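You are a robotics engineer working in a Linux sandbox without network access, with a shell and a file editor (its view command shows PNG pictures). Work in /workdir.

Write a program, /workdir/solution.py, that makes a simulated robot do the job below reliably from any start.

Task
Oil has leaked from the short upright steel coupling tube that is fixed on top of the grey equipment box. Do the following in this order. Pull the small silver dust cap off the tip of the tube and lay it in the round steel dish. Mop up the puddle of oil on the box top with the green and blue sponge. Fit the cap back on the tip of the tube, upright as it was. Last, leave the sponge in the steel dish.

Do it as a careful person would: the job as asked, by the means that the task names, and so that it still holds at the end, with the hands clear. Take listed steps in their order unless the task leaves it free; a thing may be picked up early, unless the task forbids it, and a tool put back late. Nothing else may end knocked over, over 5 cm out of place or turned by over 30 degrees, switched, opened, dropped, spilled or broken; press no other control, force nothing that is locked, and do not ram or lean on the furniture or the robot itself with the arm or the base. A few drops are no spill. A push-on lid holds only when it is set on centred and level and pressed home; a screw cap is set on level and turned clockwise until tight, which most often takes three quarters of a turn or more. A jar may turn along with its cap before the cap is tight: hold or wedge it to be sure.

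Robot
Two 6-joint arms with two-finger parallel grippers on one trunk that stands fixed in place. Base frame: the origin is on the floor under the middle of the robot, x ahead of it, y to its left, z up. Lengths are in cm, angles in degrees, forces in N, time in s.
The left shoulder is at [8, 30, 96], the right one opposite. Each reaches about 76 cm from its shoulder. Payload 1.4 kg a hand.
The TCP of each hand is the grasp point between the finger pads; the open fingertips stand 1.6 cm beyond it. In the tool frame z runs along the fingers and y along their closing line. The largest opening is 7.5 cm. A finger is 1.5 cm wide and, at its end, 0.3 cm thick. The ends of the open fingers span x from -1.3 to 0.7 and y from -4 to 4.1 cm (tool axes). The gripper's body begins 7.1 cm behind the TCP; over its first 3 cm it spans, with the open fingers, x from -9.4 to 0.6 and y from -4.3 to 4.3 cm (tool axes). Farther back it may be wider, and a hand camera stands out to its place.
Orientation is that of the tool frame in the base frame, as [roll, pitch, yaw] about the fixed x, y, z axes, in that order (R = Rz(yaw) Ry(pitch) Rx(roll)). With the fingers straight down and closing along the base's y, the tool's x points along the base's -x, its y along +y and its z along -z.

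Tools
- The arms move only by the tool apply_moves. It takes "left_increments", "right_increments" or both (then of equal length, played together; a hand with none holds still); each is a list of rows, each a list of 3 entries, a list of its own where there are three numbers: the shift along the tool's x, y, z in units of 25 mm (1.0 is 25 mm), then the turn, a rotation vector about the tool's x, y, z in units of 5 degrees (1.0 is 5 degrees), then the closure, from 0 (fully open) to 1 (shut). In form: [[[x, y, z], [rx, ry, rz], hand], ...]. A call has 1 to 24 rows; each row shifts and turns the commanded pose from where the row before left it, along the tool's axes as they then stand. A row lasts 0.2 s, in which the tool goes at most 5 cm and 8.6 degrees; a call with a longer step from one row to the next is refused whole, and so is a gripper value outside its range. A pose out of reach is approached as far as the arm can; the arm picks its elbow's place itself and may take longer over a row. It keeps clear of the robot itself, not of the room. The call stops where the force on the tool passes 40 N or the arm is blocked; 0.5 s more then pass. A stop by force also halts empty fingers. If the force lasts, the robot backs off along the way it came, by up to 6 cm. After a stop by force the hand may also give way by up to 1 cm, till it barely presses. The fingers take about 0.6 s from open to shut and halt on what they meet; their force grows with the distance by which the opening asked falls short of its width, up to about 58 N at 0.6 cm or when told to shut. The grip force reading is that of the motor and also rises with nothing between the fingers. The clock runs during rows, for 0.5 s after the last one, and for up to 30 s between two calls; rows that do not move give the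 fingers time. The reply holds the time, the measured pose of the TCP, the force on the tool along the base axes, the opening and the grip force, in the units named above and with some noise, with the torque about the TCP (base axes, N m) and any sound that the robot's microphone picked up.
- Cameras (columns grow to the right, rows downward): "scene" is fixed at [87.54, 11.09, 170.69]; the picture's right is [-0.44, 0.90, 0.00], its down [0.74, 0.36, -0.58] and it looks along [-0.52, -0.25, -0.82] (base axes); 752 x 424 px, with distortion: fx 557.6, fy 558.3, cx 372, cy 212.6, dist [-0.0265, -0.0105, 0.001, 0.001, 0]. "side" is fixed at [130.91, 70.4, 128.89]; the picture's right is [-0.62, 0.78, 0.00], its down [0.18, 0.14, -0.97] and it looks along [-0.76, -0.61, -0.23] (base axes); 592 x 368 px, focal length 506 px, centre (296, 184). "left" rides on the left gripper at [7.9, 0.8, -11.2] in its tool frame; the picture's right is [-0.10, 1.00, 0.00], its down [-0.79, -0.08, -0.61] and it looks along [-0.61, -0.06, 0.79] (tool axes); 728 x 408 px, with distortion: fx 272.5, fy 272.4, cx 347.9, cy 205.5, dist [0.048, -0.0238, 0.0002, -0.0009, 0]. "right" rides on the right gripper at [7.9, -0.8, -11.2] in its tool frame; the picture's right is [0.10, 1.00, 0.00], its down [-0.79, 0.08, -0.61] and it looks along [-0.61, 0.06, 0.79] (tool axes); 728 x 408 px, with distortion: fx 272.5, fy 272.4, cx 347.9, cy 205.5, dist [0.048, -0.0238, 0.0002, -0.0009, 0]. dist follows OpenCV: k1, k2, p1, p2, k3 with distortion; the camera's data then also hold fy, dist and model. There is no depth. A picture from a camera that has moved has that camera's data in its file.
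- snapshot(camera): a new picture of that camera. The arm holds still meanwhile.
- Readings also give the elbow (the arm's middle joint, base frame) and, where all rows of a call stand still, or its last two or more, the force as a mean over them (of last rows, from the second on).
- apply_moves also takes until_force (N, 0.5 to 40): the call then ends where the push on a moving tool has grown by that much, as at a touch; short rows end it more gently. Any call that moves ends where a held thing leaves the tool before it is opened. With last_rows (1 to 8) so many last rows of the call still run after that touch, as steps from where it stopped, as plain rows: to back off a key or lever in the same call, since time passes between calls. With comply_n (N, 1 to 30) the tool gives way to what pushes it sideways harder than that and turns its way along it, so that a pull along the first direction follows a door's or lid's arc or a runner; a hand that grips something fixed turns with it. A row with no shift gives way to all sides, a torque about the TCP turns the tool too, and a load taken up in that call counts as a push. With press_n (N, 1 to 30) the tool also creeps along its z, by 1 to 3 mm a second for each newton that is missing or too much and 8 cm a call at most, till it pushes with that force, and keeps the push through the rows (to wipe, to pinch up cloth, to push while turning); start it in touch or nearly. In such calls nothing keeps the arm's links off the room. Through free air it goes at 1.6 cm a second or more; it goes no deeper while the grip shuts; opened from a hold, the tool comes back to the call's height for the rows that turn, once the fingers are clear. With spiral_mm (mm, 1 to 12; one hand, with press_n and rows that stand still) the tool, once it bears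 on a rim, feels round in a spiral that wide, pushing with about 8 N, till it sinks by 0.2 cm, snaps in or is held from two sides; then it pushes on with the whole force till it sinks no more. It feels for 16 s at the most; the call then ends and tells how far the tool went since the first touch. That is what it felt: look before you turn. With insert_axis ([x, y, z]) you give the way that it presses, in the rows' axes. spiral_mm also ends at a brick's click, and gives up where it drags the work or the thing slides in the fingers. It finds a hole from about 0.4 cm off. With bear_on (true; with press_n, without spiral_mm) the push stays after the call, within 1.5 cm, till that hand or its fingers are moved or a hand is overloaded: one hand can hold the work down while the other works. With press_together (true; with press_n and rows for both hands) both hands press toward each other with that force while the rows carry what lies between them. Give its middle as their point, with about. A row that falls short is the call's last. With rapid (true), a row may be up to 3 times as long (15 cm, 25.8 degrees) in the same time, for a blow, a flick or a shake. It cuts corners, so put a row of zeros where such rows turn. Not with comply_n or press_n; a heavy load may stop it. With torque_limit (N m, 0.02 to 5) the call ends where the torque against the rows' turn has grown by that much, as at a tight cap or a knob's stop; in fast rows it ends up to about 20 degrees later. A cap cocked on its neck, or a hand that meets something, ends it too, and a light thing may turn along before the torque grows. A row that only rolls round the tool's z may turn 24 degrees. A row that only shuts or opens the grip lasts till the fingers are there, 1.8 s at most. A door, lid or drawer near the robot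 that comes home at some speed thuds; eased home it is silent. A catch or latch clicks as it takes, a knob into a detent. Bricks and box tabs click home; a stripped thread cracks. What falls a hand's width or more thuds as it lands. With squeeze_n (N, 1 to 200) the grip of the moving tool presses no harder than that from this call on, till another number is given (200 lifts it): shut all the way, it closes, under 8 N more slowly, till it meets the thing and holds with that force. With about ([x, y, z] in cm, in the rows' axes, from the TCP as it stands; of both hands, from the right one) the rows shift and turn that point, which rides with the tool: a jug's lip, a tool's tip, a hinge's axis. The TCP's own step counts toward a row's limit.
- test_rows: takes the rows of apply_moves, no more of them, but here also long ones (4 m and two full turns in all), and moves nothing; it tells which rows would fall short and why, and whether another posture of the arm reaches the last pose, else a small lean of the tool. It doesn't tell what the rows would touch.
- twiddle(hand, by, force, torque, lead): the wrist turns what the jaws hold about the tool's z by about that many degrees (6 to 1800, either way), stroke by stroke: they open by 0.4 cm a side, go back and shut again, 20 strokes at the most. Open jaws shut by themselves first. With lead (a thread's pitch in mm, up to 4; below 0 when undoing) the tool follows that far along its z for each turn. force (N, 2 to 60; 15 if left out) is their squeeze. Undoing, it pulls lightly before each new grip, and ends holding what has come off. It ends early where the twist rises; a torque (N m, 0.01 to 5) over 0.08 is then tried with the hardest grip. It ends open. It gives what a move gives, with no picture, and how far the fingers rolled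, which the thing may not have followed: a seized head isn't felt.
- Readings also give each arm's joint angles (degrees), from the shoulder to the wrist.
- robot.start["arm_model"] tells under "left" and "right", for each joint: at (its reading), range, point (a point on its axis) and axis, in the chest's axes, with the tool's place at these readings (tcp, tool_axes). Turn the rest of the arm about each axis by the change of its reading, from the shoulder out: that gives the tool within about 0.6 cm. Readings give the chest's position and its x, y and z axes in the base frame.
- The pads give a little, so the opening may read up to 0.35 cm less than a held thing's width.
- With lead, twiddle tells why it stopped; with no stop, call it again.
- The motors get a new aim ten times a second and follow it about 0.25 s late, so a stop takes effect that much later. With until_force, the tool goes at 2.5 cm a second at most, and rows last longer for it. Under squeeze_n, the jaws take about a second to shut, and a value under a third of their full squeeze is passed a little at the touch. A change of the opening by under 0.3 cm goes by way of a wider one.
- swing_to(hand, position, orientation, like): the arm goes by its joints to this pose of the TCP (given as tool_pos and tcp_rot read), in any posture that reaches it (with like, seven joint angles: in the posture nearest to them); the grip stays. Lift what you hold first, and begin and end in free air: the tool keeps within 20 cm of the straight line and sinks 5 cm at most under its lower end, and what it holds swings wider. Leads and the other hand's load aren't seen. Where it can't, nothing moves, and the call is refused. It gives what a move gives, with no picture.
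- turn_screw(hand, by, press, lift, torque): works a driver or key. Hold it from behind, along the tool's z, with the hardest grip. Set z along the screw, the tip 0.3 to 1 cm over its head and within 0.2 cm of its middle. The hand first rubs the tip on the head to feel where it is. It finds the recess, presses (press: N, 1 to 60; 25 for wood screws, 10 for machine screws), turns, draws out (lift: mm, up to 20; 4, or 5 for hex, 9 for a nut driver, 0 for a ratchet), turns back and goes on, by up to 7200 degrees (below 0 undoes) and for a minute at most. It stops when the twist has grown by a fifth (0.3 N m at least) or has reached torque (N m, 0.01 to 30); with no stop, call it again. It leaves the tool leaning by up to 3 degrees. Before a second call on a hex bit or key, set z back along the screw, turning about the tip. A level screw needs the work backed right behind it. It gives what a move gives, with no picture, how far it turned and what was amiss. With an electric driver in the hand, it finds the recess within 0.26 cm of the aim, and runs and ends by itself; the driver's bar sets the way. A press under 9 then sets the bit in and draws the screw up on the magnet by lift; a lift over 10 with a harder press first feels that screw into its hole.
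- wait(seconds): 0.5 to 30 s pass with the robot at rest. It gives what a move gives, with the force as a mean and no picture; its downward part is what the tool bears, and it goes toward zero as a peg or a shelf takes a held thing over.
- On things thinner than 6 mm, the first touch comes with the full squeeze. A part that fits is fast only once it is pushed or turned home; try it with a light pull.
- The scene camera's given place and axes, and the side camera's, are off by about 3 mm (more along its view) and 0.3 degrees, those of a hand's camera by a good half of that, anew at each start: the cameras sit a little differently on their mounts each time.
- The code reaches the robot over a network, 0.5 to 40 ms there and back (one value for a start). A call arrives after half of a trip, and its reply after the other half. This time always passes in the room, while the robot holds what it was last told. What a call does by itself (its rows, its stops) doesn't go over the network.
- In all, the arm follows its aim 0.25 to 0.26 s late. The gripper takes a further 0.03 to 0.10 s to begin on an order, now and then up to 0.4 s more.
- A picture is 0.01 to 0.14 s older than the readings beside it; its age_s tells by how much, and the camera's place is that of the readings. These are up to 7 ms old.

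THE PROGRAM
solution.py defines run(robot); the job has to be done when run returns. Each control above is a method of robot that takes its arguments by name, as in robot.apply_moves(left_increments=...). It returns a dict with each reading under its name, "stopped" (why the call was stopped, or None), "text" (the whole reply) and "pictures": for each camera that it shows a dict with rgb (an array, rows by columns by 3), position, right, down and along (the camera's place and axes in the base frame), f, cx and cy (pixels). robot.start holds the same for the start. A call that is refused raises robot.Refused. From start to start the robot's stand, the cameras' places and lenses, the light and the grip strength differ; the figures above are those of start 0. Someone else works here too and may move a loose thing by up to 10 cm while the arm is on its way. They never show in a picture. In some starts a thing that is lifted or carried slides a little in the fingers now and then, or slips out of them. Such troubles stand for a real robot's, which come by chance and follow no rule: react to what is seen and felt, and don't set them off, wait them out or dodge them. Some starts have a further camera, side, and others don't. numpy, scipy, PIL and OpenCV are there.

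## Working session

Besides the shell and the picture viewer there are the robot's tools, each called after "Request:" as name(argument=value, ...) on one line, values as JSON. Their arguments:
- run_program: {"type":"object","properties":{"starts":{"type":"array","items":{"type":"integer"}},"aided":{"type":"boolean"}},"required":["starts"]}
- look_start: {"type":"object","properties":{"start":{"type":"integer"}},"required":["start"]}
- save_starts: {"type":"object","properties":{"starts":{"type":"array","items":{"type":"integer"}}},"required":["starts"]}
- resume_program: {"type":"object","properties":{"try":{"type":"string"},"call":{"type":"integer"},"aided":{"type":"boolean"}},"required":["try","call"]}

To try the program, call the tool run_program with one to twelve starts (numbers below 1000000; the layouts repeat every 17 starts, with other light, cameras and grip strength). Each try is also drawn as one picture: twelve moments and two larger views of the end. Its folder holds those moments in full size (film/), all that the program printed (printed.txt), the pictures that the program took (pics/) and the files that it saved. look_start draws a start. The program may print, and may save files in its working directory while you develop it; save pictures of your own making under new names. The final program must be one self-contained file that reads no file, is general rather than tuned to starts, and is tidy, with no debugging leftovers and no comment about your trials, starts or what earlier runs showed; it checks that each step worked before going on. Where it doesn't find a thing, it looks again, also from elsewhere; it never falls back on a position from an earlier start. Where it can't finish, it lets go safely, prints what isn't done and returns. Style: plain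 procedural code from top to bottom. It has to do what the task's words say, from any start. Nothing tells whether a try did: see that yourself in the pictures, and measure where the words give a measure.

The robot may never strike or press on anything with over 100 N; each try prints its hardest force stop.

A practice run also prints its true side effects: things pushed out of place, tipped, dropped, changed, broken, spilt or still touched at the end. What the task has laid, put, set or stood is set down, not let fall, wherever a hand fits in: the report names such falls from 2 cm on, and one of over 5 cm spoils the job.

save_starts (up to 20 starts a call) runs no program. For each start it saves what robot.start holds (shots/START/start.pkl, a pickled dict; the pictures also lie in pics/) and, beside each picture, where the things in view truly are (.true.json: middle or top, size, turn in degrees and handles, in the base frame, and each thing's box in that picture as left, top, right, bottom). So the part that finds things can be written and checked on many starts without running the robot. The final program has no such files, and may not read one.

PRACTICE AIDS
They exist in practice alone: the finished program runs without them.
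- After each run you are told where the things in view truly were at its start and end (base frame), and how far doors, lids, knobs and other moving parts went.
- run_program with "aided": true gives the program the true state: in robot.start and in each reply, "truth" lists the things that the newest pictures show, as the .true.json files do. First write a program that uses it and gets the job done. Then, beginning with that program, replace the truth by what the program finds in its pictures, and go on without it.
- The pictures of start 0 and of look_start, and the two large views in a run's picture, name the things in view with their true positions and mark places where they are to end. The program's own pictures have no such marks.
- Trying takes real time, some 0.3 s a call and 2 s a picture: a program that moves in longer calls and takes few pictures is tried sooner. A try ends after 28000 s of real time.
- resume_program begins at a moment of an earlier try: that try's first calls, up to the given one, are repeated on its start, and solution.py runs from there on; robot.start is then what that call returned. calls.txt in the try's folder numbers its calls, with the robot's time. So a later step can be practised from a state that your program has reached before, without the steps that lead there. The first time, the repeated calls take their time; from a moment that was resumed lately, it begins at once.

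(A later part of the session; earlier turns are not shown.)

```bash
cd /workdir && cat -n tmp/main.py
```

```text
     1	"""Pull the dust cap off the coupling, mop up the oil, refit the cap and leave the sponge in the dish.
     2	
     3	The right arm does the work, guided by the camera on its hand. Lengths are in cm, forces in N.
     4	"""
     5	from types import SimpleNamespace
     6	
     7	import cv2
     8	import numpy as np
     9	from numpy.linalg import norm
    10	from scipy.optimize import least_squares
    11	from scipy.spatial.transform import Rotation
    12	
    13	UP = np.array([0.0, 0.0, 1.0])
    14	
    15	# The arm. Its third joint is rigid.
    16	JOINTS = [0, 1, 3, 4, 5, 6]
    17	STIFFNESS = np.array([80.0, 80.0, 80.0, 10.0, 10.0, 10.0]) * 100  # N cm / rad
    18	FRICTION = np.radians([0.13, 0.65, 0.25, 0.22, 0.22, 0.2])  # how far a joint trails its command
    19	NIMBLE = [0, 2, 3]  # swivel, elbow and wrist pitch: the joints for small corrections
    20	FULL_OPENING = 7.5
    21	FINGERTIPS = np.array([[0.45, -3.93, 1.6], [0.45, 3.93, 1.6]])  # corners that the camera sees, tool frame
    22	TILT = 30.0  # the fingers lean forward by this much, which gives the arm its reach
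    23	FAST, SLOW = 2.0, 0.4  # cm a row
    24	
    25	# The things. Heights are taken from the box top.
    26	CAP_WIDTH, CAP_SEAT, TUBE_TIP, TUBE_RADIUS = 2.2, 3.4, 4.6, 2.1
    27	DISH_RADIUS, DISH_FLOOR, DISH_RIM = 7.5, 1.4, 4.3
    28	SPONGE_LENGTH, SPONGE_WIDTH, SPONGE_HEIGHT = 9.0, 6.0, 3.2
    29	
    30	arm = SimpleNamespace()
    31	world = SimpleNamespace()
    32	
    33	
    34	class Failed(Exception):
    35	    """A step cannot be finished."""
    36	
    37	
    38	class Slipped(Exception):
    39	    """The held thing has left the fingers."""
    40	
    41	
    42	# ---------------------------------------------------------------- geometry
    43	
    44	def turned(rotvec):
    45	    return Rotation.from_rotvec(rotvec).as_matrix()
    46	
    47	
    48	def rotvec(matrix):
    49	    return Rotation.from_matrix(matrix).as_rotvec()
    50	
    51	
    52	def heading(yaw):
    53	    return np.array([np.cos(yaw), np.sin(yaw), 0.0])
    54	
    55	
    56	def across(yaw):
    57	    return heading(yaw + np.pi / 2)
    58	
    59	
    60	def bearing(point):
    61	    """The direction in which the arm's first joint sees a point."""
    62	    x, y = point[:2] - arm.points[0][:2]
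    63	    return np.arctan2(y, x)
    64	
    65	
    66	def facing(yaw, tilt=TILT):
    67	    """Fingers down and leaning toward yaw, with a level closing line."""
    68	    return turned(yaw * UP) @ turned([0, -np.radians(tilt), 0]) @ np.diag([-1.0, 1.0, -1.0])
    69	
    70	
    71	def at_height(point, z):
    72	    return np.array([point[0], point[1], z])
    73	
    74	
    75	def apart(a, b):
    76	    return norm(a[..., :2] - b[..., :2], axis=-1)
    77	
    78	
    79	# ---------------------------------------------------------------- moving the arm
    80	
    81	def forward(q):
    82	    """Position, orientation and Jacobian of the TCP at these joint angles."""
    83	    turn, shift, axes, points = np.eye(3), np.zeros(3), [], []
    84	    for axis, point, step in zip(arm.axes, arm.points, turned(arm.axes * (q - arm.home)[:, None])):
    85	        axes.append(turn @ axis)
    86	        points.append(turn @ point + shift)
    87	        shift, turn = shift + turn @ (point - step @ point), turn @ step
    88	    tcp = turn @ arm.home_tcp + shift
    89	    return tcp, turn @ arm.home_turn, np.vstack([np.cross(axes, tcp - points).T, np.transpose(axes)])
    90	
    91	
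    92	def inverse(position, turn, q):
    93	    """The joint angles near q that give this pose, or None."""
    94	    for _ in range(30):
    95	        tcp, now, jacobian = forward(q)
    96	        miss = np.r_[position - tcp, rotvec(turn @ now.T)]
    97	        if norm(miss) < 1e-4:
    98	            return q
    99	        q = q + np.clip(np.linalg.lstsq(jacobian, miss, rcond=None)[0], -0.3, 0.3)
   100	    return None
   101	
   102	
   103	def reachable(position, turn):
   104	    q = inverse(position, turn @ arm.skew.T, arm.home)
   105	    return q is not None and (q > arm.range[:, 0] + 0.05).all() and (q < arm.range[:, 1] - 0.05).all()
   106	
   107	
   108	def take_readings(reply):
   109	    """The TCP's place is read more finely than the joints, so these are trimmed to agree with it."""
   110	    arm.tcp, arm.gap, arm.text = np.array(reply["right_tool_pos"], float), reply["right_finger_gap"], reply["text"]
   111	    joints = np.radians(reply["right_joint angles"])[JOINTS]
   112	    position, _, jacobian = forward(joints)
   113	    arm.joints = joints + np.linalg.pinv(jacobian[:3]) @ (arm.tcp - position)
   114	    arm.turn = forward(arm.joints)[1]
   115	
   116	
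   117	def start_arm(robot):
   118	    model = robot.start["arm_model"]["right"]
   119	    chest, chest_axes = np.array(robot.start["chest position"]), np.array(robot.start["chest axes"])
   120	    axes = np.array(model["axis"])[JOINTS] @ chest_axes
   121	    arm.robot = robot
   122	    arm.axes = axes / norm(axes, axis=1, keepdims=True)
   123	    arm.points = chest + np.array(model["point"])[JOINTS] @ chest_axes
   124	    arm.home, arm.range = np.radians(model["at"])[JOINTS], np.radians(model["range"])[JOINTS]
   125	    arm.home_tcp = chest + np.array(model["tcp"]) @ chest_axes
   126	    arm.home_turn = turned(rotvec((np.array(model["tool_axes"]) @ chest_axes).T))
   127	    arm.skew = np.eye(3)  # from the tool's orientation as read to the true one
   128	    arm.camera_shift = np.zeros(3)  # from the camera's place as given to the true one, tool frame
   129	    arm.closure, arm.holding = 0.0, None
   130	    take_readings(robot.start)
   131	    arm.command, arm.lead = arm.joints, np.zeros(6)
   132	
   133	
   134	def send(commands):
   135	    """Play joint commands as rows. Tells whether all of them ran."""
   136	    rows, (position, turn, _), q = [], forward(arm.command), arm.command
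   137	    for command in commands:
   138	        parts = int(np.degrees(abs(command - q).max()) / 3.5) + 1
   139	        for part in np.linspace(q, command, parts + 1)[1:]:
   140	            new_position, new_turn, _ = forward(part)
   141	            shift, swing = turn.T @ (new_position - position), np.degrees(rotvec(turn.T @ new_turn))
   142	            rows.append([list(shift / 2.5), list(swing / 5), arm.closure])
   143	            position, turn = new_position, new_turn
   144	        q = command
   145	    arm.command, complete = q, True
   146	    for first in range(0, len(rows), 24):
   147	        reply = arm.robot.apply_moves(right_increments=rows[first:first + 24])
   148	        take_readings(reply)
   149	        if reply["stopped"] or "out of reach" in reply["text"]:
   150	            arm.command, arm.lead, complete = arm.joints, np.zeros(6), False
   151	            break
   152	    if arm.holding and arm.gap < arm.holding * 0.7:
   153	        arm.holding = None
   154	        raise Slipped()
   155	    return complete
   156	
   157	
   158	def eased(count):
   159	    return 0.5 - 0.5 * np.cos(np.pi * np.arange(1, count + 1) / count)
   160	
   161	
   162	def move(goal, turn, speed=FAST, push=0.0):
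   163	    """Go straight to a pose and end pushing down with that force (up, below zero).
   164	
   165	    Each joint is commanded ahead by its friction and by what the push bends it.
   166	    """
   167	    start, swing = arm.tcp, rotvec(arm.turn.T @ turn @ arm.skew.T)
   168	    count = int(1.5 * max(norm(goal - start) / speed, np.degrees(norm(swing)) / 4, abs(push) / 4)) + 2
   169	    q, strain, lead, commands = arm.joints, arm.command - arm.joints - arm.lead, np.zeros(6), []
   170	    for share in eased(count):
   171	        before, q = q, inverse(start + share * (goal - start), arm.turn @ turned(share * swing), q)
   172	        if q is None or (q < arm.range[:, 0]).any() or (q > arm.range[:, 1]).any():
   173	            raise Failed("a place is out of reach")
   174	        lead = np.where(abs(q - before) > np.radians(0.05), np.sign(q - before) * FRICTION, lead)
   175	        bend = -push * forward(q)[2][2] / STIFFNESS
   176	        commands.append(q + lead + share * bend + (1 - share) * strain)
   177	    arm.lead = lead
   178	    return send(commands + commands[-1:])
   179	
   180	
   181	def nudge(shift, speed=SLOW):
   182	    """Shift the TCP a little while the shoulder, which sticks most, rests."""
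   183	    count = int(norm(shift) / speed) + 1
   184	    steps = [np.zeros(6)]
   185	    for _ in range(count):
   186	        step = steps[-1].copy()
   187	        step[NIMBLE] += np.linalg.solve(forward(arm.joints + step)[2][:3, NIMBLE], shift / count)
   188	        steps.append(step)
   189	    lead = np.clip(2 * steps[-1], -FRICTION, FRICTION)
   190	    start, arm.lead = arm.command - arm.lead + lead, lead
   191	    return send([start + step for step in steps[1:] + steps[-1:]])
   192	
   193	
   194	def settle(goal, within):
   195	    for _ in range(8):
   196	        if norm((goal - arm.tcp) * [1, 1, 0.6]) < within:
   197	            return
   198	        nudge(0.8 * (goal - arm.tcp))
   199	
   200	
   201	def go(goal, turn, speed=FAST, within=0.5):
   202	    """Move through free air, and correct till the TCP is that near."""
   203	    if not (move(goal, turn, speed) or move(goal, turn, SLOW)):
   204	        raise Failed("the arm was stopped on its way")
   205	    settle(goal, within)
   206	
   207	
   208	def relax():
   209	    """Take all strain off the joints."""
   210	    arm.lead = np.zeros(6)
   211	    send(np.linspace(arm.command, arm.joints, 4)[1:])
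   212	
   213	
   214	def rise(z, speed=FAST):
   215	    if arm.tcp[2] < z - 0.3:
   216	        go(at_height(arm.tcp, z), arm.turn @ arm.skew, speed, within=1.0)
   217	
   218	
   219	def set_fingers(opening, squeeze=40):
   220	    arm.closure, arm.holding = float(1 - opening / FULL_OPENING), None
   221	    still = [[0, 0, 0], [0, 0, 0], arm.closure]
   222	    take_readings(arm.robot.apply_moves(right_increments=[still] * 3, squeeze_n=squeeze))
   223	
   224	
   225	def grasp(width, squeeze, tolerance):
   226	    """Shut the fingers. Tells whether they hold something of that width."""
   227	    set_fingers(0, squeeze)
   228	    if abs(arm.gap - width) < tolerance:
   229	        arm.holding = width
   230	    return arm.holding is not None
   231	
   232	
   233	def set_down(height, opening):
   234	    """Lower the held thing till it rests on something, at about that height of the TCP, and let it go."""
   235	    aim = arm.tcp[2]
   236	    for depth in (0.4, 0.9, 1.4, 1.9, 2.4):
   237	        nudge((height - depth - aim) * UP)
   238	        aim = height - depth
   239	        if arm.tcp[2] > aim + 0.6:
   240	            relax()
   241	            place = arm.tcp
   242	            set_fingers(opening)
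   243	            return place
   244	    raise Failed("there is nothing to set the thing on")
   245	
   246	
   247	def park_left_arm(robot):
   248	    """Lift the idle hand and move it outward, clear of the working one."""
   249	    position = np.array(robot.start["left_tool_pos"])
   250	    turn = Rotation.from_euler("xyz", robot.start["left_tcp_rot"], degrees=True).as_matrix()
   251	    shoulder = arm.points[1] * [1, -1, 1]
   252	    for shift in ([0, 0, max(shoulder[2] + 5 - position[2], 0)], [0, max(shoulder[1] + 14 - position[1], 0), 0]):
   253	        count = int(norm(shift) / FAST) + 1
   254	        robot.apply_moves(left_increments=[[list(turn.T @ shift / count / 2.5), [0, 0, 0], 0]] * count)
   255	
   256	
   257	# ---------------------------------------------------------------- cameras
   258	
   259	def make_view(picture):
   260	    return SimpleNamespace(
   261	        rgb=picture["rgb"], position=np.array(picture["position"], float), edges={},
   262	        axes=np.array([picture["right"], picture["down"], picture["along"]], float),
   263	        lens=np.array([[picture["f"], 0, picture["cx"]], [0, picture.get("fy", picture["f"]), picture["cy"]], [0, 0, 1]]),
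   264	        dist=np.array(picture.get("dist", np.zeros(5)), float))
   265	
   266	
   267	def rays(view, pixels):
   268	    flat = cv2.undistortPoints(np.asarray(pixels, float).reshape(-1, 1, 2), view.lens, view.dist).reshape(-1, 2)
   269	    along = np.c_[flat, np.ones(len(flat))] @ view.axes
   270	    return along / norm(along, axis=1, keepdims=True)
   271	
   272	
   273	def project(view, points):
   274	    local = (points - view.position) @ view.axes.T
   275	    depth = np.maximum(local[..., 2], 0.1)
   276	    x, y = local[..., 0] / depth, local[..., 1] / depth
   277	    k1, k2, p1, p2, k3 = view.dist
   278	    r2 = np.minimum(x * x + y * y, 3)
   279	    scale = 1 + r2 * (k1 + r2 * (k2 + r2 * k3))
   280	    u = x * scale + 2 * p1 * x * y + p2 * (r2 + 2 * x * x)
   281	    v = y * scale + 2 * p2 * x * y + p1 * (r2 + 2 * y * y)
   282	    return np.stack([u * view.lens[0, 0] + view.lens[0, 2], v * view.lens[1, 1] + view.lens[1, 2]], -1)
   283	
   284	
   285	def true_vertical(view):
   286	    """The direction in which the room's upright edges meet, or None where too few show."""
   287	    grey = cv2.cvtColor(view.rgb, cv2.COLOR_RGB2GRAY)
   288	    lines = cv2.createLineSegmentDetector().detect(grey)[0].reshape(-1, 4)
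   289	    length = norm(lines[:, :2] - lines[:, 2:], axis=1)
   290	    u, v = np.clip((lines[:, :2] + lines[:, 2:]) / 2, 0, np.array(grey.shape[::-1]) - 1).astype(int).T
   291	    on_gripper = (abs(u - view.lens[0, 2]) < 215) & (v > 150) & (cv2.erode(grey, np.ones((5, 5)))[v, u] < 60)
   292	    keep = (length > 18) & ~on_gripper
   293	    lines, length = lines[keep], length[keep]
   294	    normals = np.cross(rays(view, lines[:, :2]), rays(view, lines[:, 2:]))
   295	    normals /= norm(normals, axis=1, keepdims=True)
   296	    spread = np.radians(0.15 + 12 / length)
   297	    steps = np.radians(np.arange(-8, 8.01, 0.25))
   298	    tries = np.stack(np.meshgrid(steps, steps, [1.0]), -1).reshape(-1, 3)
   299	    up = tries[(np.exp(-0.5 * (tries @ normals.T / spread) ** 2) @ length).argmax()]
   300	    for _ in range(8):
   301	        weighted = normals[:, :2].T * np.exp(-0.25 * (normals @ up / spread) ** 2) / spread ** 2
   302	        information = weighted @ normals[:, :2] + np.eye(2)
   303	        up = np.r_[np.linalg.solve(information, -weighted @ normals[:, 2]), 1]
   304	    return up / norm(up) if np.linalg.eigvalsh(information)[0] > np.radians(0.5) ** -2 else None
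   305	
   306	
   307	def look():
   308	    """A picture from the hand, with the camera's pose set plumb."""
   309	    view = make_view(arm.robot.snapshot(camera="right")["pictures"]["right"])
   310	    up = true_vertical(view)
   311	    if up is not None:
   312	        arm.skew = arm.turn.T @ turned(np.cross(up, UP)) @ arm.turn
   313	    fix = arm.turn @ arm.skew @ arm.turn.T
   314	    view.axes = view.axes @ fix.T
   315	    view.position = arm.tcp + fix @ (view.position - arm.tcp + arm.turn @ arm.camera_shift)
< truncated lines 317-455 >
...vexHull(flat.astype(np.float32), returnPoints=False).ravel()]
   455	    sides = np.roll(hull, -1, axis=0) - hull
   456	    normals = sides[:, ::-1] * [1, -1] / (norm(sides, axis=1, keepdims=True) + 1e-9)
   457	    return (outline @ normals.T - (normals * hull).sum(1)).max(1) * view.lens[0, 0] + 0.8
   458	
   459	
   460	def see_sponge(view):
   461	    """The middle of the sponge's top and the direction of its length, or None."""
   462	    red, green, blue = np.moveaxis(balanced(view), 2, 0)
   463	    mask = ((green - np.maximum(red, blue)) / (green + 10) > 0.15).astype(np.uint8)
   464	    contours = cv2.findContours(cv2.morphologyEx(mask, cv2.MORPH_OPEN, np.ones((3, 3))),
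   465	                                cv2.RETR_EXTERNAL, cv2.CHAIN_APPROX_NONE)[0]
   466	    for contour in sorted(contours, key=cv2.contourArea, reverse=True)[:3]:
   467	        pixels = contour[:, 0]
   468	        inside = (pixels.min(1) > 1) & (pixels < np.array(mask.shape[::-1]) - 2).all(1)
   469	        if cv2.contourArea(contour) < 250 or inside.mean() < 0.75:
   470	            continue
   471	        sight = rays(view, pixels[inside])
   472	        if sight[:, 2].max() > -0.05:
   473	            continue
   474	        middle, (a, b), angle = cv2.minAreaRect((sight[:, :2] / -sight[:, 2:]).astype(np.float32))
   475	        drop = np.sqrt(1.1 * SPONGE_LENGTH * SPONGE_WIDTH / (a * b))
   476	        local = sight @ view.axes.T
   477	        fits = [least_squares(outline_misfit, np.r_[view.position + drop * np.r_[middle, -1], np.radians(angle + extra)],
   478	                              loss="cauchy", x_scale=[1, 1, 1, 0.1], max_nfev=40,
   479	                              args=(view, local[:, :2] / local[:, 2:], green_layer())) for extra in (0, 90)]
   480	        best = min(fits, key=lambda fit: fit.cost)
   481	        if np.mean(abs(best.fun) < 1.5) > 0.7:
   482	            top, yaw = best.x[:3], best.x[3]
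   483	            return top, bearing(top) + (yaw - bearing(top) + np.pi / 2) % np.pi - np.pi / 2
   484	    return None
   485	
   486	
   487	def see_oil(views, centre, radius):
   488	    """Points of the box top that look olive in two views. Reflections move from view to view."""
   489	    steps = np.arange(-radius, radius, 0.1)
   490	    points = centre + np.stack(np.meshgrid(steps, steps, [0.0]), -1)[:, :, 0]
   491	    votes = np.zeros(points.shape[:2])
   492	    for view in views:
   493	        patch = cv2.remap(balanced(view), project(view, points).astype(np.float32), None, cv2.INTER_LINEAR)
   494	        red, green, blue = np.moveaxis(cv2.GaussianBlur(patch, (0, 0), 1.2), 2, 0)
   495	        votes += ((green - blue - 1.5 * abs(red - green + 2)) / (green + 10) > 0.06) & (green < 215)
   496	    mask = ((votes >= 2) & (apart(points, centre) < radius)).astype(np.uint8)
   497	    return points[cv2.morphologyEx(mask, cv2.MORPH_OPEN, np.ones((3, 3))) > 0]
   498	
   499	
   500	# ---------------------------------------------------------------- finding things, with the arm's help
   501	
   502	def look_around(point):
   503	    """Views of the box top about a point, from one place after another."""
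   504	    for side in (0, -10, 10, -20, 20):
   505	        yield look_at(at_height(point, world.top), 10, 17, side)
   506	
   507	
   508	def survey(robot):
   509	    """Find the height of the box top, the sponge, the tube, the dish and the oil."""
   510	    world.clear = arm.tcp[2] + 10
   511	    rise(world.clear)
   512	    seen = see_sponge(make_view(robot.snapshot(camera="scene")["pictures"]["scene"]))
   513	    middle = seen[0] if seen else arm.points[0] + 45 * heading(0.4)
   514	    world.top = (middle[2] if seen else world.clear - 8) - SPONGE_HEIGHT
   515	    views, tubes, dishes, seen = [], [], [], None
   516	    for view in look_around(middle):
   517	        views.append(view)
   518	        seen = seen or see_sponge(view)
   519	        if seen and len(views) > 1:
   520	            foot = seen[0] - SPONGE_HEIGHT * UP
   521	            for earlier in views[len(tubes):]:
   522	                tubes.append(search(earlier, CAPPED_TUBE, foot, 40, deep=1.5))
   523	                dishes.append(search(earlier, DISH, foot, 40, deep=1.5))
   524	            tube, dish = (max(found, key=lambda item: item[1]) for found in (tubes, dishes))
   525	            oil = see_oil(views, at_height(tube[0], foot[2]), 22)
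   526	            if tube[1] > 0.4 and dish[1] > 0.35 and len(oil) > 300:
   527	                calibrate_camera(views)
   528	                world.sponge, world.tube, world.dish, world.oil = seen[0], tube[0], dish[0], np.median(oil, axis=0)
   529	                world.top, world.clear = foot[2], foot[2] + DISH_RIM + 3.8
   530	                return
   531	    raise Failed("the sponge, the tube, the dish and the oil were not all found")
   532	
   533	
   534	def find_dish(height):
   535	    """Bring the hand over the dish, wherever it stands now."""
   536	    for back, above, side in ((4, 0, 0), (4, 0, 0), (10, 6, 0), (4, 0, 0), (10, 6, -10), (4, 0, 0), (10, 6, 10), (4, 0, 0)):
   537	        view = look_at(at_height(world.dish, world.top), back, height + above, side)
   538	        place, score = search(view, DISH, at_height(world.dish, world.top), 14, deep=1.0)
   539	        if score > 0.33:
   540	            moved, world.dish = apart(place, world.dish), place
   541	            if moved < 2 and not above:
   542	                return view
   543	    raise Failed("the dish was not found")
   544	
   545	
   546	def find_sponge():
   547	    seen = see_sponge(look_at(at_height(world.sponge, world.top), 6, 12))
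   548	    views = look_around(world.sponge)
   549	    while not seen:
   550	        view = next(views, None)
   551	        if view is None:
   552	            raise Failed("the sponge was not found")
   553	        seen = see_sponge(view)
   554	    return seen
   555	
   556	
   557	def find_oil():
   558	    centre = at_height(world.oil, world.top)
   559	    return see_oil([look_at(centre, 3, 11, side) for side in (5, 0, -5)], centre, 10)
   560	
   561	
   562	# ---------------------------------------------------------------- the cap
   563	
   564	def grip_point(foot):
   565	    """Where the TCP stands to hold a cap: the fingertips end a little above its foot."""
   566	    return foot - 0.6 * heading(bearing(foot)) + 2.05 * UP
   567	
   568	
   569	def in_hand(point):
   570	    return (arm.turn @ arm.skew).T @ (point - arm.tcp)
   571	
   572	
   573	def held_point(offset):
   574	    return arm.tcp + arm.turn @ arm.skew @ offset
   575	
   576	
   577	def pull_cap_off():
   578	    view = look_at(world.tube, 4, 12)
   579	    world.tube, score = search(view, CAPPED_TUBE, world.tube, 3, deep=1.0)
   580	    turn = facing(bearing(world.tube))
   581	    for attempt in range(4):
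   582	        set_fingers(4.5)
   583	        for above in (2.5, 0):
   584	            go(grip_point(world.tube + CAP_SEAT * UP) + above * UP, turn, 2 * SLOW, within=0.15)
   585	            world.tube, score = refine(look(), CAPPED_TUBE, world.tube, 0.6, 0.5)
   586	        settle(grip_point(world.tube + CAP_SEAT * UP) + 0.1 * attempt * UP, 0.12)
   587	        if not grasp(CAP_WIDTH, 40, 0.3):
   588	            continue
   589	        world.tube, score = refine(look(), COLLAR, world.tube, 0.5)
   590	        world.top, world.held, seat = world.tube[2], in_hand(world.tube + CAP_SEAT * UP), arm.tcp
   591	        for pull in (3, 6, 9, 12, 16, 20, 25):
   592	            move(seat + 0.5 * UP, turn, SLOW, push=-pull)
   593	            if arm.tcp[2] > seat[2] + 1.5:
   594	                go(at_height(seat, world.clear), turn, 2 * SLOW)
   595	                look()
   596	                return
   597	        relax()
   598	    raise Failed("the cap does not come off")
   599	
   600	
   601	def lay_cap_in_dish():
   602	    find_dish(world.clear - world.top)
   603	    turn = facing(bearing(world.dish))
   604	    goal = world.dish + DISH_FLOOR * UP - turn @ world.held
   605	    go(at_height(goal, world.clear), turn)
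   606	    look()
   607	    go(goal + 1.0 * UP, turn, 2 * SLOW, within=0.4)
   608	    world.cap = set_down(goal[2], 4.5) + turn @ world.held
   609	    rise(world.clear, 2 * SLOW)
   610	    refine(look(), CAP, world.cap, 1.0, level=True)
   611	
   612	
   613	def pick_cap_up():
   614	    set_fingers(4.5)
   615	    view = find_dish(11)
   616	    search(view, CAP, at_height(world.dish, world.cap[2]), 6)
   617	    turn = facing(bearing(world.cap))
   618	    for above in (7, 3, 0):
   619	        go(grip_point(world.cap) + above * UP, turn, 2 * SLOW, within=0.1)
   620	        refine(look(), CAP, world.cap, 0.6, level=True)
   621	    if not grasp(CAP_WIDTH, 40, 0.3):
   622	        raise Failed("the cap was not gripped")
   623	    world.held = in_hand(world.cap)
   624	    rise(world.clear, 2 * SLOW)
   625	    refine(look(), HELD_CAP, held_point(world.held), 0.5)
   626	
   627	
   628	def fit_cap():
   629	    yaw = bearing(world.tube)
   630	    turn = facing(yaw)
   631	    go(at_height(world.tube - turn @ world.held, world.clear), turn)
   632	    for offset in (0, -0.15, 0.15, -0.3, 0.3, -0.45, 0.45):
   633	        for _ in range(4):
   634	            view = look()
   635	            tube, score = refine(view, BARE_TUBE, world.tube, 0.7)
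   636	            cap, score = refine(view, HELD_CAP, held_point(world.held), 0.4)
   637	            miss = tube + (TUBE_TIP + 0.5) * UP + offset * heading(yaw) - cap
   638	            if norm(miss[:2]) < 0.08 and abs(miss[2]) < 0.3:
   639	                break
   640	            settle(arm.tcp + miss, 0.07)
   641	        seat = arm.tcp + tube + CAP_SEAT * UP + offset * heading(yaw) - cap
   642	        nudge((seat[2] - 0.2 - arm.tcp[2]) * UP, SLOW / 2)
   643	        look()
   644	        if arm.tcp[2] < seat[2] + 0.6:
   645	            seat = arm.tcp
   646	            for push in (3, 6, 9, 12, 15):
   647	                move(seat - 0.1 * UP, turn, SLOW, push=push)
   648	            move(seat, turn, SLOW)
   649	            move(seat, turn, SLOW, push=-3)
   650	            relax()
   651	            set_fingers(4.5)
   652	            rise(world.clear + 1, 2 * SLOW)
   653	            refine(look(), CAPPED_TUBE, world.tube, 0.6, 0.5)
   654	            return
   655	        nudge(2 * UP)
   656	    raise Failed("the cap does not go on the tube")
   657	
   658	
   659	# ---------------------------------------------------------------- the sponge
   660	
   661	def pick_sponge_up():
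   662	    """Grip the sponge across its width. Gives the place and direction in which it lay."""
   663	    for _ in range(4):
   664	        set_fingers(FULL_OPENING)
   665	        top, yaw = find_sponge()
   666	        for above in (4.0, 2.3):
   667	            go(top - 0.4 * heading(yaw) + above * UP, facing(yaw), within=0.2)
   668	            seen = see_sponge(look())
   669	            if not seen or apart(seen[0], top) > 1.5:
   670	                break
   671	            top, yaw = seen
   672	        else:
   673	            goal = top - 0.4 * heading(yaw) - 0.6 * UP
   674	            settle(goal + 2.9 * UP, 0.15)
   675	            nudge(goal - arm.tcp)
   676	            if norm(arm.tcp - goal) < 0.7 and grasp(4.6, 5, 1.3):
   677	                world.sponge, world.held = top, in_hand(top)
   678	                look()
   679	                return top, yaw
   680	            set_fingers(FULL_OPENING)
   681	        rise(world.clear)
   682	    raise Failed("the sponge was not gripped")
   683	
   684	
   685	def clear_of_things(middle, yaw):
   686	    """The nearest place for the sponge's middle that keeps it off the tube and the dish."""
   687	    frame = np.array([heading(yaw), across(yaw)])
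   688	    half = np.array([SPONGE_LENGTH, SPONGE_WIDTH + 1]) / 2
   689	    for thing, radius in ((world.tube, TUBE_RADIUS), (world.dish, DISH_RADIUS)):
   690	        offset = frame @ (thing - middle)
   691	        gap = offset - np.clip(offset, -half, half)
   692	        while norm(gap) < radius + 1.2:
   693	            middle = middle - 0.1 * (offset / norm(offset)) @ frame
   694	            offset = frame @ (thing - middle)
   695	            gap = offset - np.clip(offset, -half, half)
   696	    return middle
   697	
   698	
   699	def wipe(oil):
   700	    """Rub the held sponge over these points, lane by lane."""
   701	    centre = at_height(oil.mean(0), world.top + SPONGE_HEIGHT)
   702	    yaw = bearing(centre)
   703	    turn = facing(yaw)
   704	    along, side = (oil - centre) @ heading(yaw), (oil - centre) @ across(yaw)
   705	    path = []
   706	    for number, lane in enumerate(np.linspace(side.max(), side.min(), int(np.ptp(side) / 2.2) + 2)):
   707	        for end in (along.min() - 1, along.max() + 1)[::(-1) ** number]:
   708	            path.append(clear_of_things(centre + end * heading(yaw) + 0.85 * lane * across(yaw), yaw) - turn @ world.held)
   709	    rise(arm.tcp[2] + 1.5, 2 * SLOW)
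   710	    go(path[0] + 1.5 * UP, turn)
   711	    move(path[0], turn, SLOW)
   712	    for point in path:
   713	        if not move(point, turn, 2 * SLOW, push=3):
   714	            break
   715	    relax()
   716	    look()
   717	    move(at_height(arm.tcp, path[0][2] + 1.5), turn, SLOW)
   718	
   719	
   720	def put_sponge(top, yaw, carry):
   721	    """Carry the sponge with its top at that height and set it down."""
   722	    turn = facing(yaw)
   723	    goal = top - turn @ world.held
   724	    rise(goal[2] + carry)
   725	    go(goal + carry * UP, turn)
   726	    look()
   727	    go(goal + 1.0 * UP, turn, 2 * SLOW, within=0.4)
   728	    set_down(goal[2], FULL_OPENING)
   729	    world.sponge = top
   730	    rise(world.clear + 1, 2 * SLOW)
   731	
   732	
   733	def mop():
   734	    for _ in range(4):
   735	        oil = find_oil()
   736	        if len(oil) < 10:
   737	            return
   738	        top, yaw = pick_sponge_up()
   739	        wipe(oil)
   740	        put_sponge(top, yaw, 1.5)
   741	    raise Failed("some oil is left")
   742	
   743	
   744	def leave_sponge_in_dish():
   745	    find_dish(11)
   746	    top, yaw = pick_sponge_up()
   747	    put_sponge(world.dish + (DISH_FLOOR + SPONGE_HEIGHT) * UP, bearing(world.dish), DISH_RIM - DISH_FLOOR + 1.3)
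   748	    see_sponge(look_at(world.dish, 6, 14))
   749	
   750	
   751	def run(robot):
   752	    start_arm(robot)
   753	    try:
   754	        park_left_arm(robot)
   755	        survey(robot)
   756	        pull_cap_off()
   757	        lay_cap_in_dish()
   758	        mop()
   759	        pick_cap_up()
   760	        fit_cap()
   761	        leave_sponge_in_dish()
   762	    except (Failed, Slipped) as trouble:
   763	        print("Not done:", repr(trouble))
   764	        look()
   765	        robot.snapshot(camera="scene")
```

```bash
cd /workdir && cat tmp/dev.py; cat tmp/off.py; cat tmp/mont.py; ls runs; ls runs/009_start0
```

```text
# ======== practice-only logging
import pickle, sys, traceback, time
np.set_printoptions(precision=2, suppress=True, linewidth=220)
_LOG, _CALLS, _TR = [], [], []
_N = [0]
def _fmt(x):
    if isinstance(x, np.ndarray): return str(x) if x.size <= 6 else f"<{x.shape}>"
    if isinstance(x, (float, np.floating)): return f"{x:.2f}"
    if isinstance(x, (tuple, list)): return "(" + ", ".join(map(_fmt, x[:4])) + ")"
    if isinstance(x, SimpleNamespace): return "view"
    return str(x)
def _truth(r):
    return " ".join(f"{o['name'].split()[-1]}{o['centre']}/{o.get('tilt')}" for o in r.get("truth") or [] if o["name"] in ("coupling dust cap", "sponge"))
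class _Robot:
    def __init__(s, r): s.r, s.start, s.Refused, s.last = r, r.start, r.Refused, r.start
    def apply_moves(s, **k):
        r = s.r.apply_moves(**k); s.last = r; _N[0] += 1
        extra = [l[:160] for l in r["text"].split("\n") if not l.startswith(("t:", "left", "right_", "chest", "right joints"))]
        _CALLS.append(dict(n=_N[0], command=arm.command, r={a: b for a, b in r.items() if a != "pictures"}))
        _TR.append(f"      #{_N[0]} t{r['t']} {r['right_tool_pos']} {r['right_tcp_rot']} gap {r['right_finger_gap']}/{r['right_finger_force']} {extra or ''} {_truth(r)}")
        return r
    def wait(s, **k):
        _N[0] += 1; r = s.r.wait(**k); s.last = r; return r
    def snapshot(s, camera):
        r = s.r.snapshot(camera=camera); _N[0] += 1
        f = sys._getframe(1); tag = []
        while f:
            if f.f_code.co_name not in ("look", "look_at", "_w", "<listcomp>", "look_around", "_run", "run") and f.f_code.co_filename == sys._getframe().f_code.co_filename: tag.append(f.f_code.co_name)
            f = f.f_back
        _LOG.append(dict(tag="<".join(tag), cam=camera, pic=r["pictures"][camera], truth=r.get("truth"), r={a: b for a, b in s.last.items() if a != "pictures"}, shift=arm.camera_shift, world=dict(vars(world)), n=_N[0]))
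        _TR.append(f"    shot {len(_LOG) - 1} {camera} {_LOG[-1]['tag']}")
        return r
_MODELS = {id(v): k for k, v in list(globals().items()) if isinstance(v, np.ndarray) and v.ndim == 2}
_D = [0]
def _wrap(name, quiet=False, head=False):
    fn = globals()[name]
    def _w(*a, **k):
        if head: _TR.append(f"== {name}")
        _D[0] += quiet
        try: out = fn(*a, **k)
        finally: _D[0] -= quiet
        if name == "move": _TR.append(f"    move {a[0]} {k or ''} err {arm.tcp - a[0]}")
        elif name == "nudge": _TR.append(f"    nudge {a[0]}")
        elif name == "calibrate_camera": _TR.append(f"    camera_shift {arm.camera_shift}")
        elif not head and not _D[0]: _TR.append(f"    {name} {[_MODELS[id(x)] for x in a if id(x) in _MODELS]} -> {_fmt(out)}")
        return out
    globals()[name] = _w
for _n in ("refine", "see_sponge", "see_oil", "move", "nudge", "calibrate_camera", "grasp", "see_cap", "see_lying_cap"):
    if _n in globals(): _wrap(_n)
_wrap("search", True)
for _n in ("survey", "pull_cap_off", "lay_cap_in_dish", "mop", "pick_cap_up", "fit_cap", "leave_sponge_in_dish", "pick_sponge_up", "wipe", "put_sponge", "find_dish", "find_oil", "find_cap", "press_cap_home", "stand_cap_up", "let_go"):
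    if _n in globals(): _wrap(_n, head=True)
_run = run
def run(robot):
    t0 = time.process_time()
    try: _run(_Robot(robot))
    except Exception: print(traceback.format_exc()[-900:])
    pickle.dump(_LOG, open("log.pkl", "wb")); pickle.dump(_CALLS, open("calls.pkl", "wb"))
    open("trace.txt", "w").write("\n".join(_TR) + "\n")
    print("calls", _N[0], "t", _CALLS[-1]["r"]["t"], "cpu", round(time.process_time() - t0), "sounds", [(c["n"], l[7:40]) for c in _CALLS for l in c["r"]["text"].split("\n") if l.startswith("heard")], "stops", [(c["n"], c["r"]["stopped"][:50]) for c in _CALLS if c["r"]["stopped"]])
import sys,pickle,time,os
sys.path.insert(0,'/workdir/tmp')
import main as m
from main import *
np.set_printoptions(precision=2,suppress=True,linewidth=220)
class Fake:
    def __init__(s): s.start=pickle.load(open('/workdir/shots/0/start.pkl','rb'))
    def snapshot(s,camera): return {'pictures':{camera:s.pic}}
R=Fake(); start_arm(R)
def load(run): return pickle.load(open(f'/workdir/runs/{run}/log.pkl','rb'))
def view(e,shift=None):
    if e['cam']!='right': return make_view(e['pic'])
    take_readings(e['r']); R.pic=e['pic']
    if shift is not None: arm.camera_shift=np.array(shift,float)
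    elif 'shift' in e: arm.camera_shift=e['shift']
    return look()
def tr(e,n): return np.array([o for o in e['truth'] if n in o['name'] and 'centre' in o][0]['centre'])
def pts(v,model,p):
    t=(v.position-p)*[1,1,0];t/=norm(t); return project(v,p+model[:,:3]@np.array([t,np.cross(UP,t),UP]))
def draw(v,items,z=4,half=(45,55),tag='',mid=None):
    U=[pts(v,a,p) for a,p in items]; c=(np.vstack(U).mean(0) if mid is None else np.array(mid)).round().astype(int)
    im=cv2.copyMakeBorder(v.rgb,300,300,300,300,0)[c[1]+300-half[1]:c[1]+300+half[1],c[0]+300-half[0]:c[0]+300+half[0]]
    im=cv2.resize(im,None,fx=z,fy=z,interpolation=cv2.INTER_CUBIC)
    for u,col in zip(U,[(255,0,0),(0,255,0),(255,255,0)]):
        for q in (u-c+half+.5)*z-.5: cv2.circle(im,tuple(q.round().astype(int)),1,col,-1)
    cv2.putText(im,tag,(3,15),0,.5,(255,0,255),1); return im
def sheet(ims,nc,fn='/workdir/tmp/m.png'):
    ims=list(ims)
    while len(ims)%nc: ims.append(ims[0]*0)
    cv2.imwrite(fn,np.vstack([np.hstack(ims[k:k+nc]) for k in range(0,len(ims),nc)])[:,:,::-1])
import pickle,cv2,numpy as np,sys
L=pickle.load(open(sys.argv[1]+'/log.pkl','rb'))
ids=[int(a) for a in sys.argv[2].split(',')] if ',' in sys.argv[2] else range(*map(int,sys.argv[2].split(':')))
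crop=list(map(int,sys.argv[3].split(','))) if len(sys.argv)>3 else None
ims=[]
for i in ids:
    im=L[i]['pic']['rgb']
    if crop: im=cv2.resize(im[crop[1]:crop[3],crop[0]:crop[2]],None,fx=crop[4],fy=crop[4],interpolation=cv2.INTER_CUBIC)
    else: im=cv2.resize(im,(728,408))
    im=im.copy(); cv2.putText(im,f"{i} {L[i]['tag']}",(5,20),0,.6,(255,0,0),2); ims.append(im)
nc=max(1,1600//ims[0].shape[1])
while len(ims)%nc: ims.append(ims[0]*0)
cv2.imwrite('/workdir/tmp/m.png',np.vstack([np.hstack(ims[k:k+nc]) for k in range(0,len(ims),nc)])[:,:,::-1])
002_start0
003_start0
004_start0
005_start9
006_start1
006_start10
006_start13
006_start16
006_start5
006_start6
007_start0
008_start0
009_start0
calls.pkl
calls.txt
film
film.png
log.pkl
pics
printed.txt
solution.py
trace.txt
```

```bash
cd /workdir && sed -n 315,458p tmp/main.py
```

```text
    view.position = arm.tcp + fix @ (view.position - arm.tcp + arm.turn @ arm.camera_shift)
    return view


def look_at(point, back, height, side=0.0):
    """Look from that far behind, above and left of a point, leaning the hand as the reach demands."""
    yaw = bearing(point)
    goal = point - back * heading(yaw) + side * across(yaw) + height * UP
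    for tilt in range(int(TILT), 70, 5):
        if reachable(goal, facing(bearing(goal), tilt)):
            rise(min(goal[2], world.clear))
            go(goal, facing(bearing(goal), tilt), within=1.0)
            break
    return look()


def calibrate_camera(views):
    """Find the camera's true place on the hand from the tips of the open fingers. The last view is the present one."""
    view, zoom, half = views[-1], 4, 14
    grey = np.max([cv2.cvtColor(v.rgb, cv2.COLOR_RGB2GRAY) for v in views], axis=0)
    turn = arm.turn @ arm.skew
    tips, seen = arm.tcp + FINGERTIPS @ turn.T, []
    for corner in project(view, tips).round().astype(int) - half:
        patch = grey[corner[1]:corner[1] + 2 * half, corner[0]:corner[0] + 2 * half]
        patch = cv2.resize(patch, None, fx=zoom, fy=zoom, interpolation=cv2.INTER_CUBIC)
        dark = (patch < np.percentile(patch, [5, 60]).mean()).astype(np.uint8)
        _, labels, stats, _ = cv2.connectedComponentsWithStats(dark)
        v, u = np.nonzero(labels == 1 + stats[1:, cv2.CC_STAT_AREA].argmax())
        seen.append(corner + (np.array([u[v < v.min() + 2 * zoom].mean(), v.min()]) + 0.5) / zoom - 0.5)
    away = np.eye(3) - np.einsum("ni,nj->nij", *[rays(view, seen)] * 2)
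    shift = np.linalg.solve(away.sum(0), np.einsum("nij,nj->i", away, tips - view.position))
    if norm(shift) < 0.8:
        arm.camera_shift = arm.camera_shift + turn.T @ shift


# ---------------------------------------------------------------- finding the round steel things by their edges

def arc(radius, z, first, last, count):
    """Points and tangents on a level circle; angle zero faces the camera."""
    a = np.radians(np.linspace(first, last, count))
    return np.c_[radius * np.cos(a), radius * np.sin(a), np.full(count, z), -np.sin(a), np.cos(a), np.zeros(count)]


def flanks(radius, low, high, count):
    """Points and tangents on both outlines of an upright cylinder."""
    return np.array([[0.08 * radius, side * radius, z, 0, 0, 1] for side in (-1, 1) for z in np.linspace(low, high, count)])


COLLAR = np.vstack([arc(1.45, 3.39, -130, 130, 18), arc(1.47, 2.66, -70, 70, 12), arc(1.57, 1.51, -70, 70, 12),
                    flanks(1.7, 1.8, 2.3, 4), flanks(1.6, 2.7, 3.2, 4)])
BARE_TUBE = np.vstack([COLLAR, flanks(0.88, 3.7, 4.3, 6)])
HELD_CAP = np.vstack([arc(1.12, 0, -75, 75, 16), arc(1.02, 1.58, -45, 45, 8), arc(1.05, 1.69, 135, 225, 10)])
CAP = np.vstack([arc(1.12, 0, -70, 70, 8), arc(1.02, 1.58, -70, 70, 12), arc(1.05, 1.69, 100, 260, 16),
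                 flanks(1.12, 0.2, 1.4, 6)])
CAPPED_TUBE = np.vstack([COLLAR, CAP + [0, 0, CAP_SEAT, 0, 0, 0]])
DISH = np.vstack([arc(7.3, 4.15, 0, 350, 36), arc(7.0, 3.85, 5, 355, 36), arc(6.11, 1.48, 95, 265, 18)])


def edge_field(view, blur):
    """Strength and doubled direction of the picture's edges, much the same for faint and strong ones."""
    if blur not in view.edges:
        image = cv2.GaussianBlur(view.rgb.astype(np.float32), (0, 0), blur)
        gx, gy = cv2.Scharr(image, -1, 1, 0) / 32, cv2.Scharr(image, -1, 0, 1) / 32
        xx, xy, yy = (gx * gx).mean(2), (gx * gy).mean(2), (gy * gy).mean(2)
        size = np.sqrt(xx + yy) + 1e-6
        view.edges[blur] = np.dstack([xx - yy, 2 * xy]) / (size * (size + 6 / max(blur, 1)))[..., None]
    return view.edges[blur]


def match(view, model, places, blur):
    """How well the model's edges show with its foot at each place: 1 at best, 0 by chance."""
    scores = []
    for chunk in np.array_split(places, len(places) // 3000 + 1):
        toward = (view.position - chunk) * [1, 1, 0]
        toward /= norm(toward, axis=1, keepdims=True)
        frames = np.stack([toward, np.cross(UP, toward), np.broadcast_to(UP, toward.shape)], axis=1)
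        points = chunk[:, None] + model[:, :3] @ frames
        pixels = project(view, points)
        tx, ty = np.moveaxis(project(view, points + 0.05 * model[:, 3:] @ frames) - pixels, -1, 0)
        field = cv2.remap(edge_field(view, blur), pixels.astype(np.float32), None, cv2.INTER_LINEAR)
        agreement = (field[..., 0] * (ty * ty - tx * tx) - field[..., 1] * 2 * tx * ty) / (tx * tx + ty * ty + 1e-12)
        scores.append(agreement.mean(1))
    return np.concatenate(scores)


def refine(view, model, place, sideways, deep=0.0, level=False):
    """The best place and its score within that much across and along the line of sight; with level, at the same height."""
    z, pixel = place[2], norm(place - view.position) / view.lens[0, 0]
    for step, blur in ((pixel, 1.0), (pixel / 3, 0.7), (pixel / 9, 0.7)):
        sight = (place - view.position) / norm(place - view.position)
        right = np.cross(sight, UP) / norm(sight[:2])
        steps = step * np.arange(-round(sideways / step), round(sideways / step) + 1)
        offsets = np.stack(np.meshgrid(steps, steps, np.linspace(-deep, deep, 9 if deep else 1)), -1).reshape(-1, 3)
        places = place + offsets @ np.array([right, np.cross(sight, right), sight])
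        if level:
            places = view.position + (places - view.position) * (z - view.position[2]) / (places[:, 2:] - view.position[2])
        scores = match(view, model, places, blur)
        place, sideways, deep = places[scores.argmax()], 1.4 * step, deep / 3
    return place, scores.max()


def search(view, model, centre, radius, deep=0.0):
    """The best place and its score within a radius of the centre, at or about its height."""
    rows, columns = view.rgb.shape[:2]
    sight = rays(view, np.mgrid[0:columns:2, -40:rows:2].reshape(2, -1).T)
    sight = sight[sight[:, 2] < -0.25]
    places = view.position + sight * (centre[2] - view.position[2]) / sight[:, 2:]
    places = places[apart(places, centre) < radius]
    if not len(places):
        return centre, 0.0
    scores, found = match(view, model, places, 1.5), []
    for _ in range(4):
        place = places[scores.argmax()]
        scores[apart(places, place) < 0.6] = -1
        found.append(refine(view, model, place, norm(place - view.position) / 90, deep, level=not deep))
    return max(found, key=lambda item: item[1])


# ---------------------------------------------------------------- finding the sponge and the oil by their colours

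def balanced(view):
    """The picture without its colour cast."""
    image = cv2.GaussianBlur(view.rgb.astype(np.float32), (0, 0), 0.6)
    greys = image[::4, ::4].reshape(-1, 3)
    greys = greys[(greys.min(1) > 50) & (greys.max(1) < 235)]
    return image / np.median(greys / greys.mean(1, keepdims=True), axis=0)


def green_layer():
    """Corner points of the sponge's green layer, from the middle of its top."""
    a = np.radians([0, 30, 60, 90])
    corner = np.c_[3.87 + 0.7 * np.cos(a), 2.44 + 0.7 * np.sin(a)]
    return np.array([[sx * x, sy * y, z] for x, y in corner for sx in (-1, 1) for sy in (-1, 1) for z in (0, -0.52)])


def outline_misfit(pose, view, outline, layer):
    """Pixels by which each point of the outline lies outside the green layer in that pose."""
    local = (pose[:3] + layer @ turned(pose[3] * UP).T - view.position) @ view.axes.T
    flat = local[:, :2] / np.maximum(local[:, 2:], 0.1)
    hull = flat[cv2.convexHull(flat.astype(np.float32), returnPoints=False).ravel()]
    sides = np.roll(hull, -1, axis=0) - hull
    normals = sides[:, ::-1] * [1, -1] / (norm(sides, axis=1, keepdims=True) + 1e-9)
    return (outline @ normals.T - (normals * hull).sum(1)).max(1) * view.lens[0, 0] + 0.8
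```

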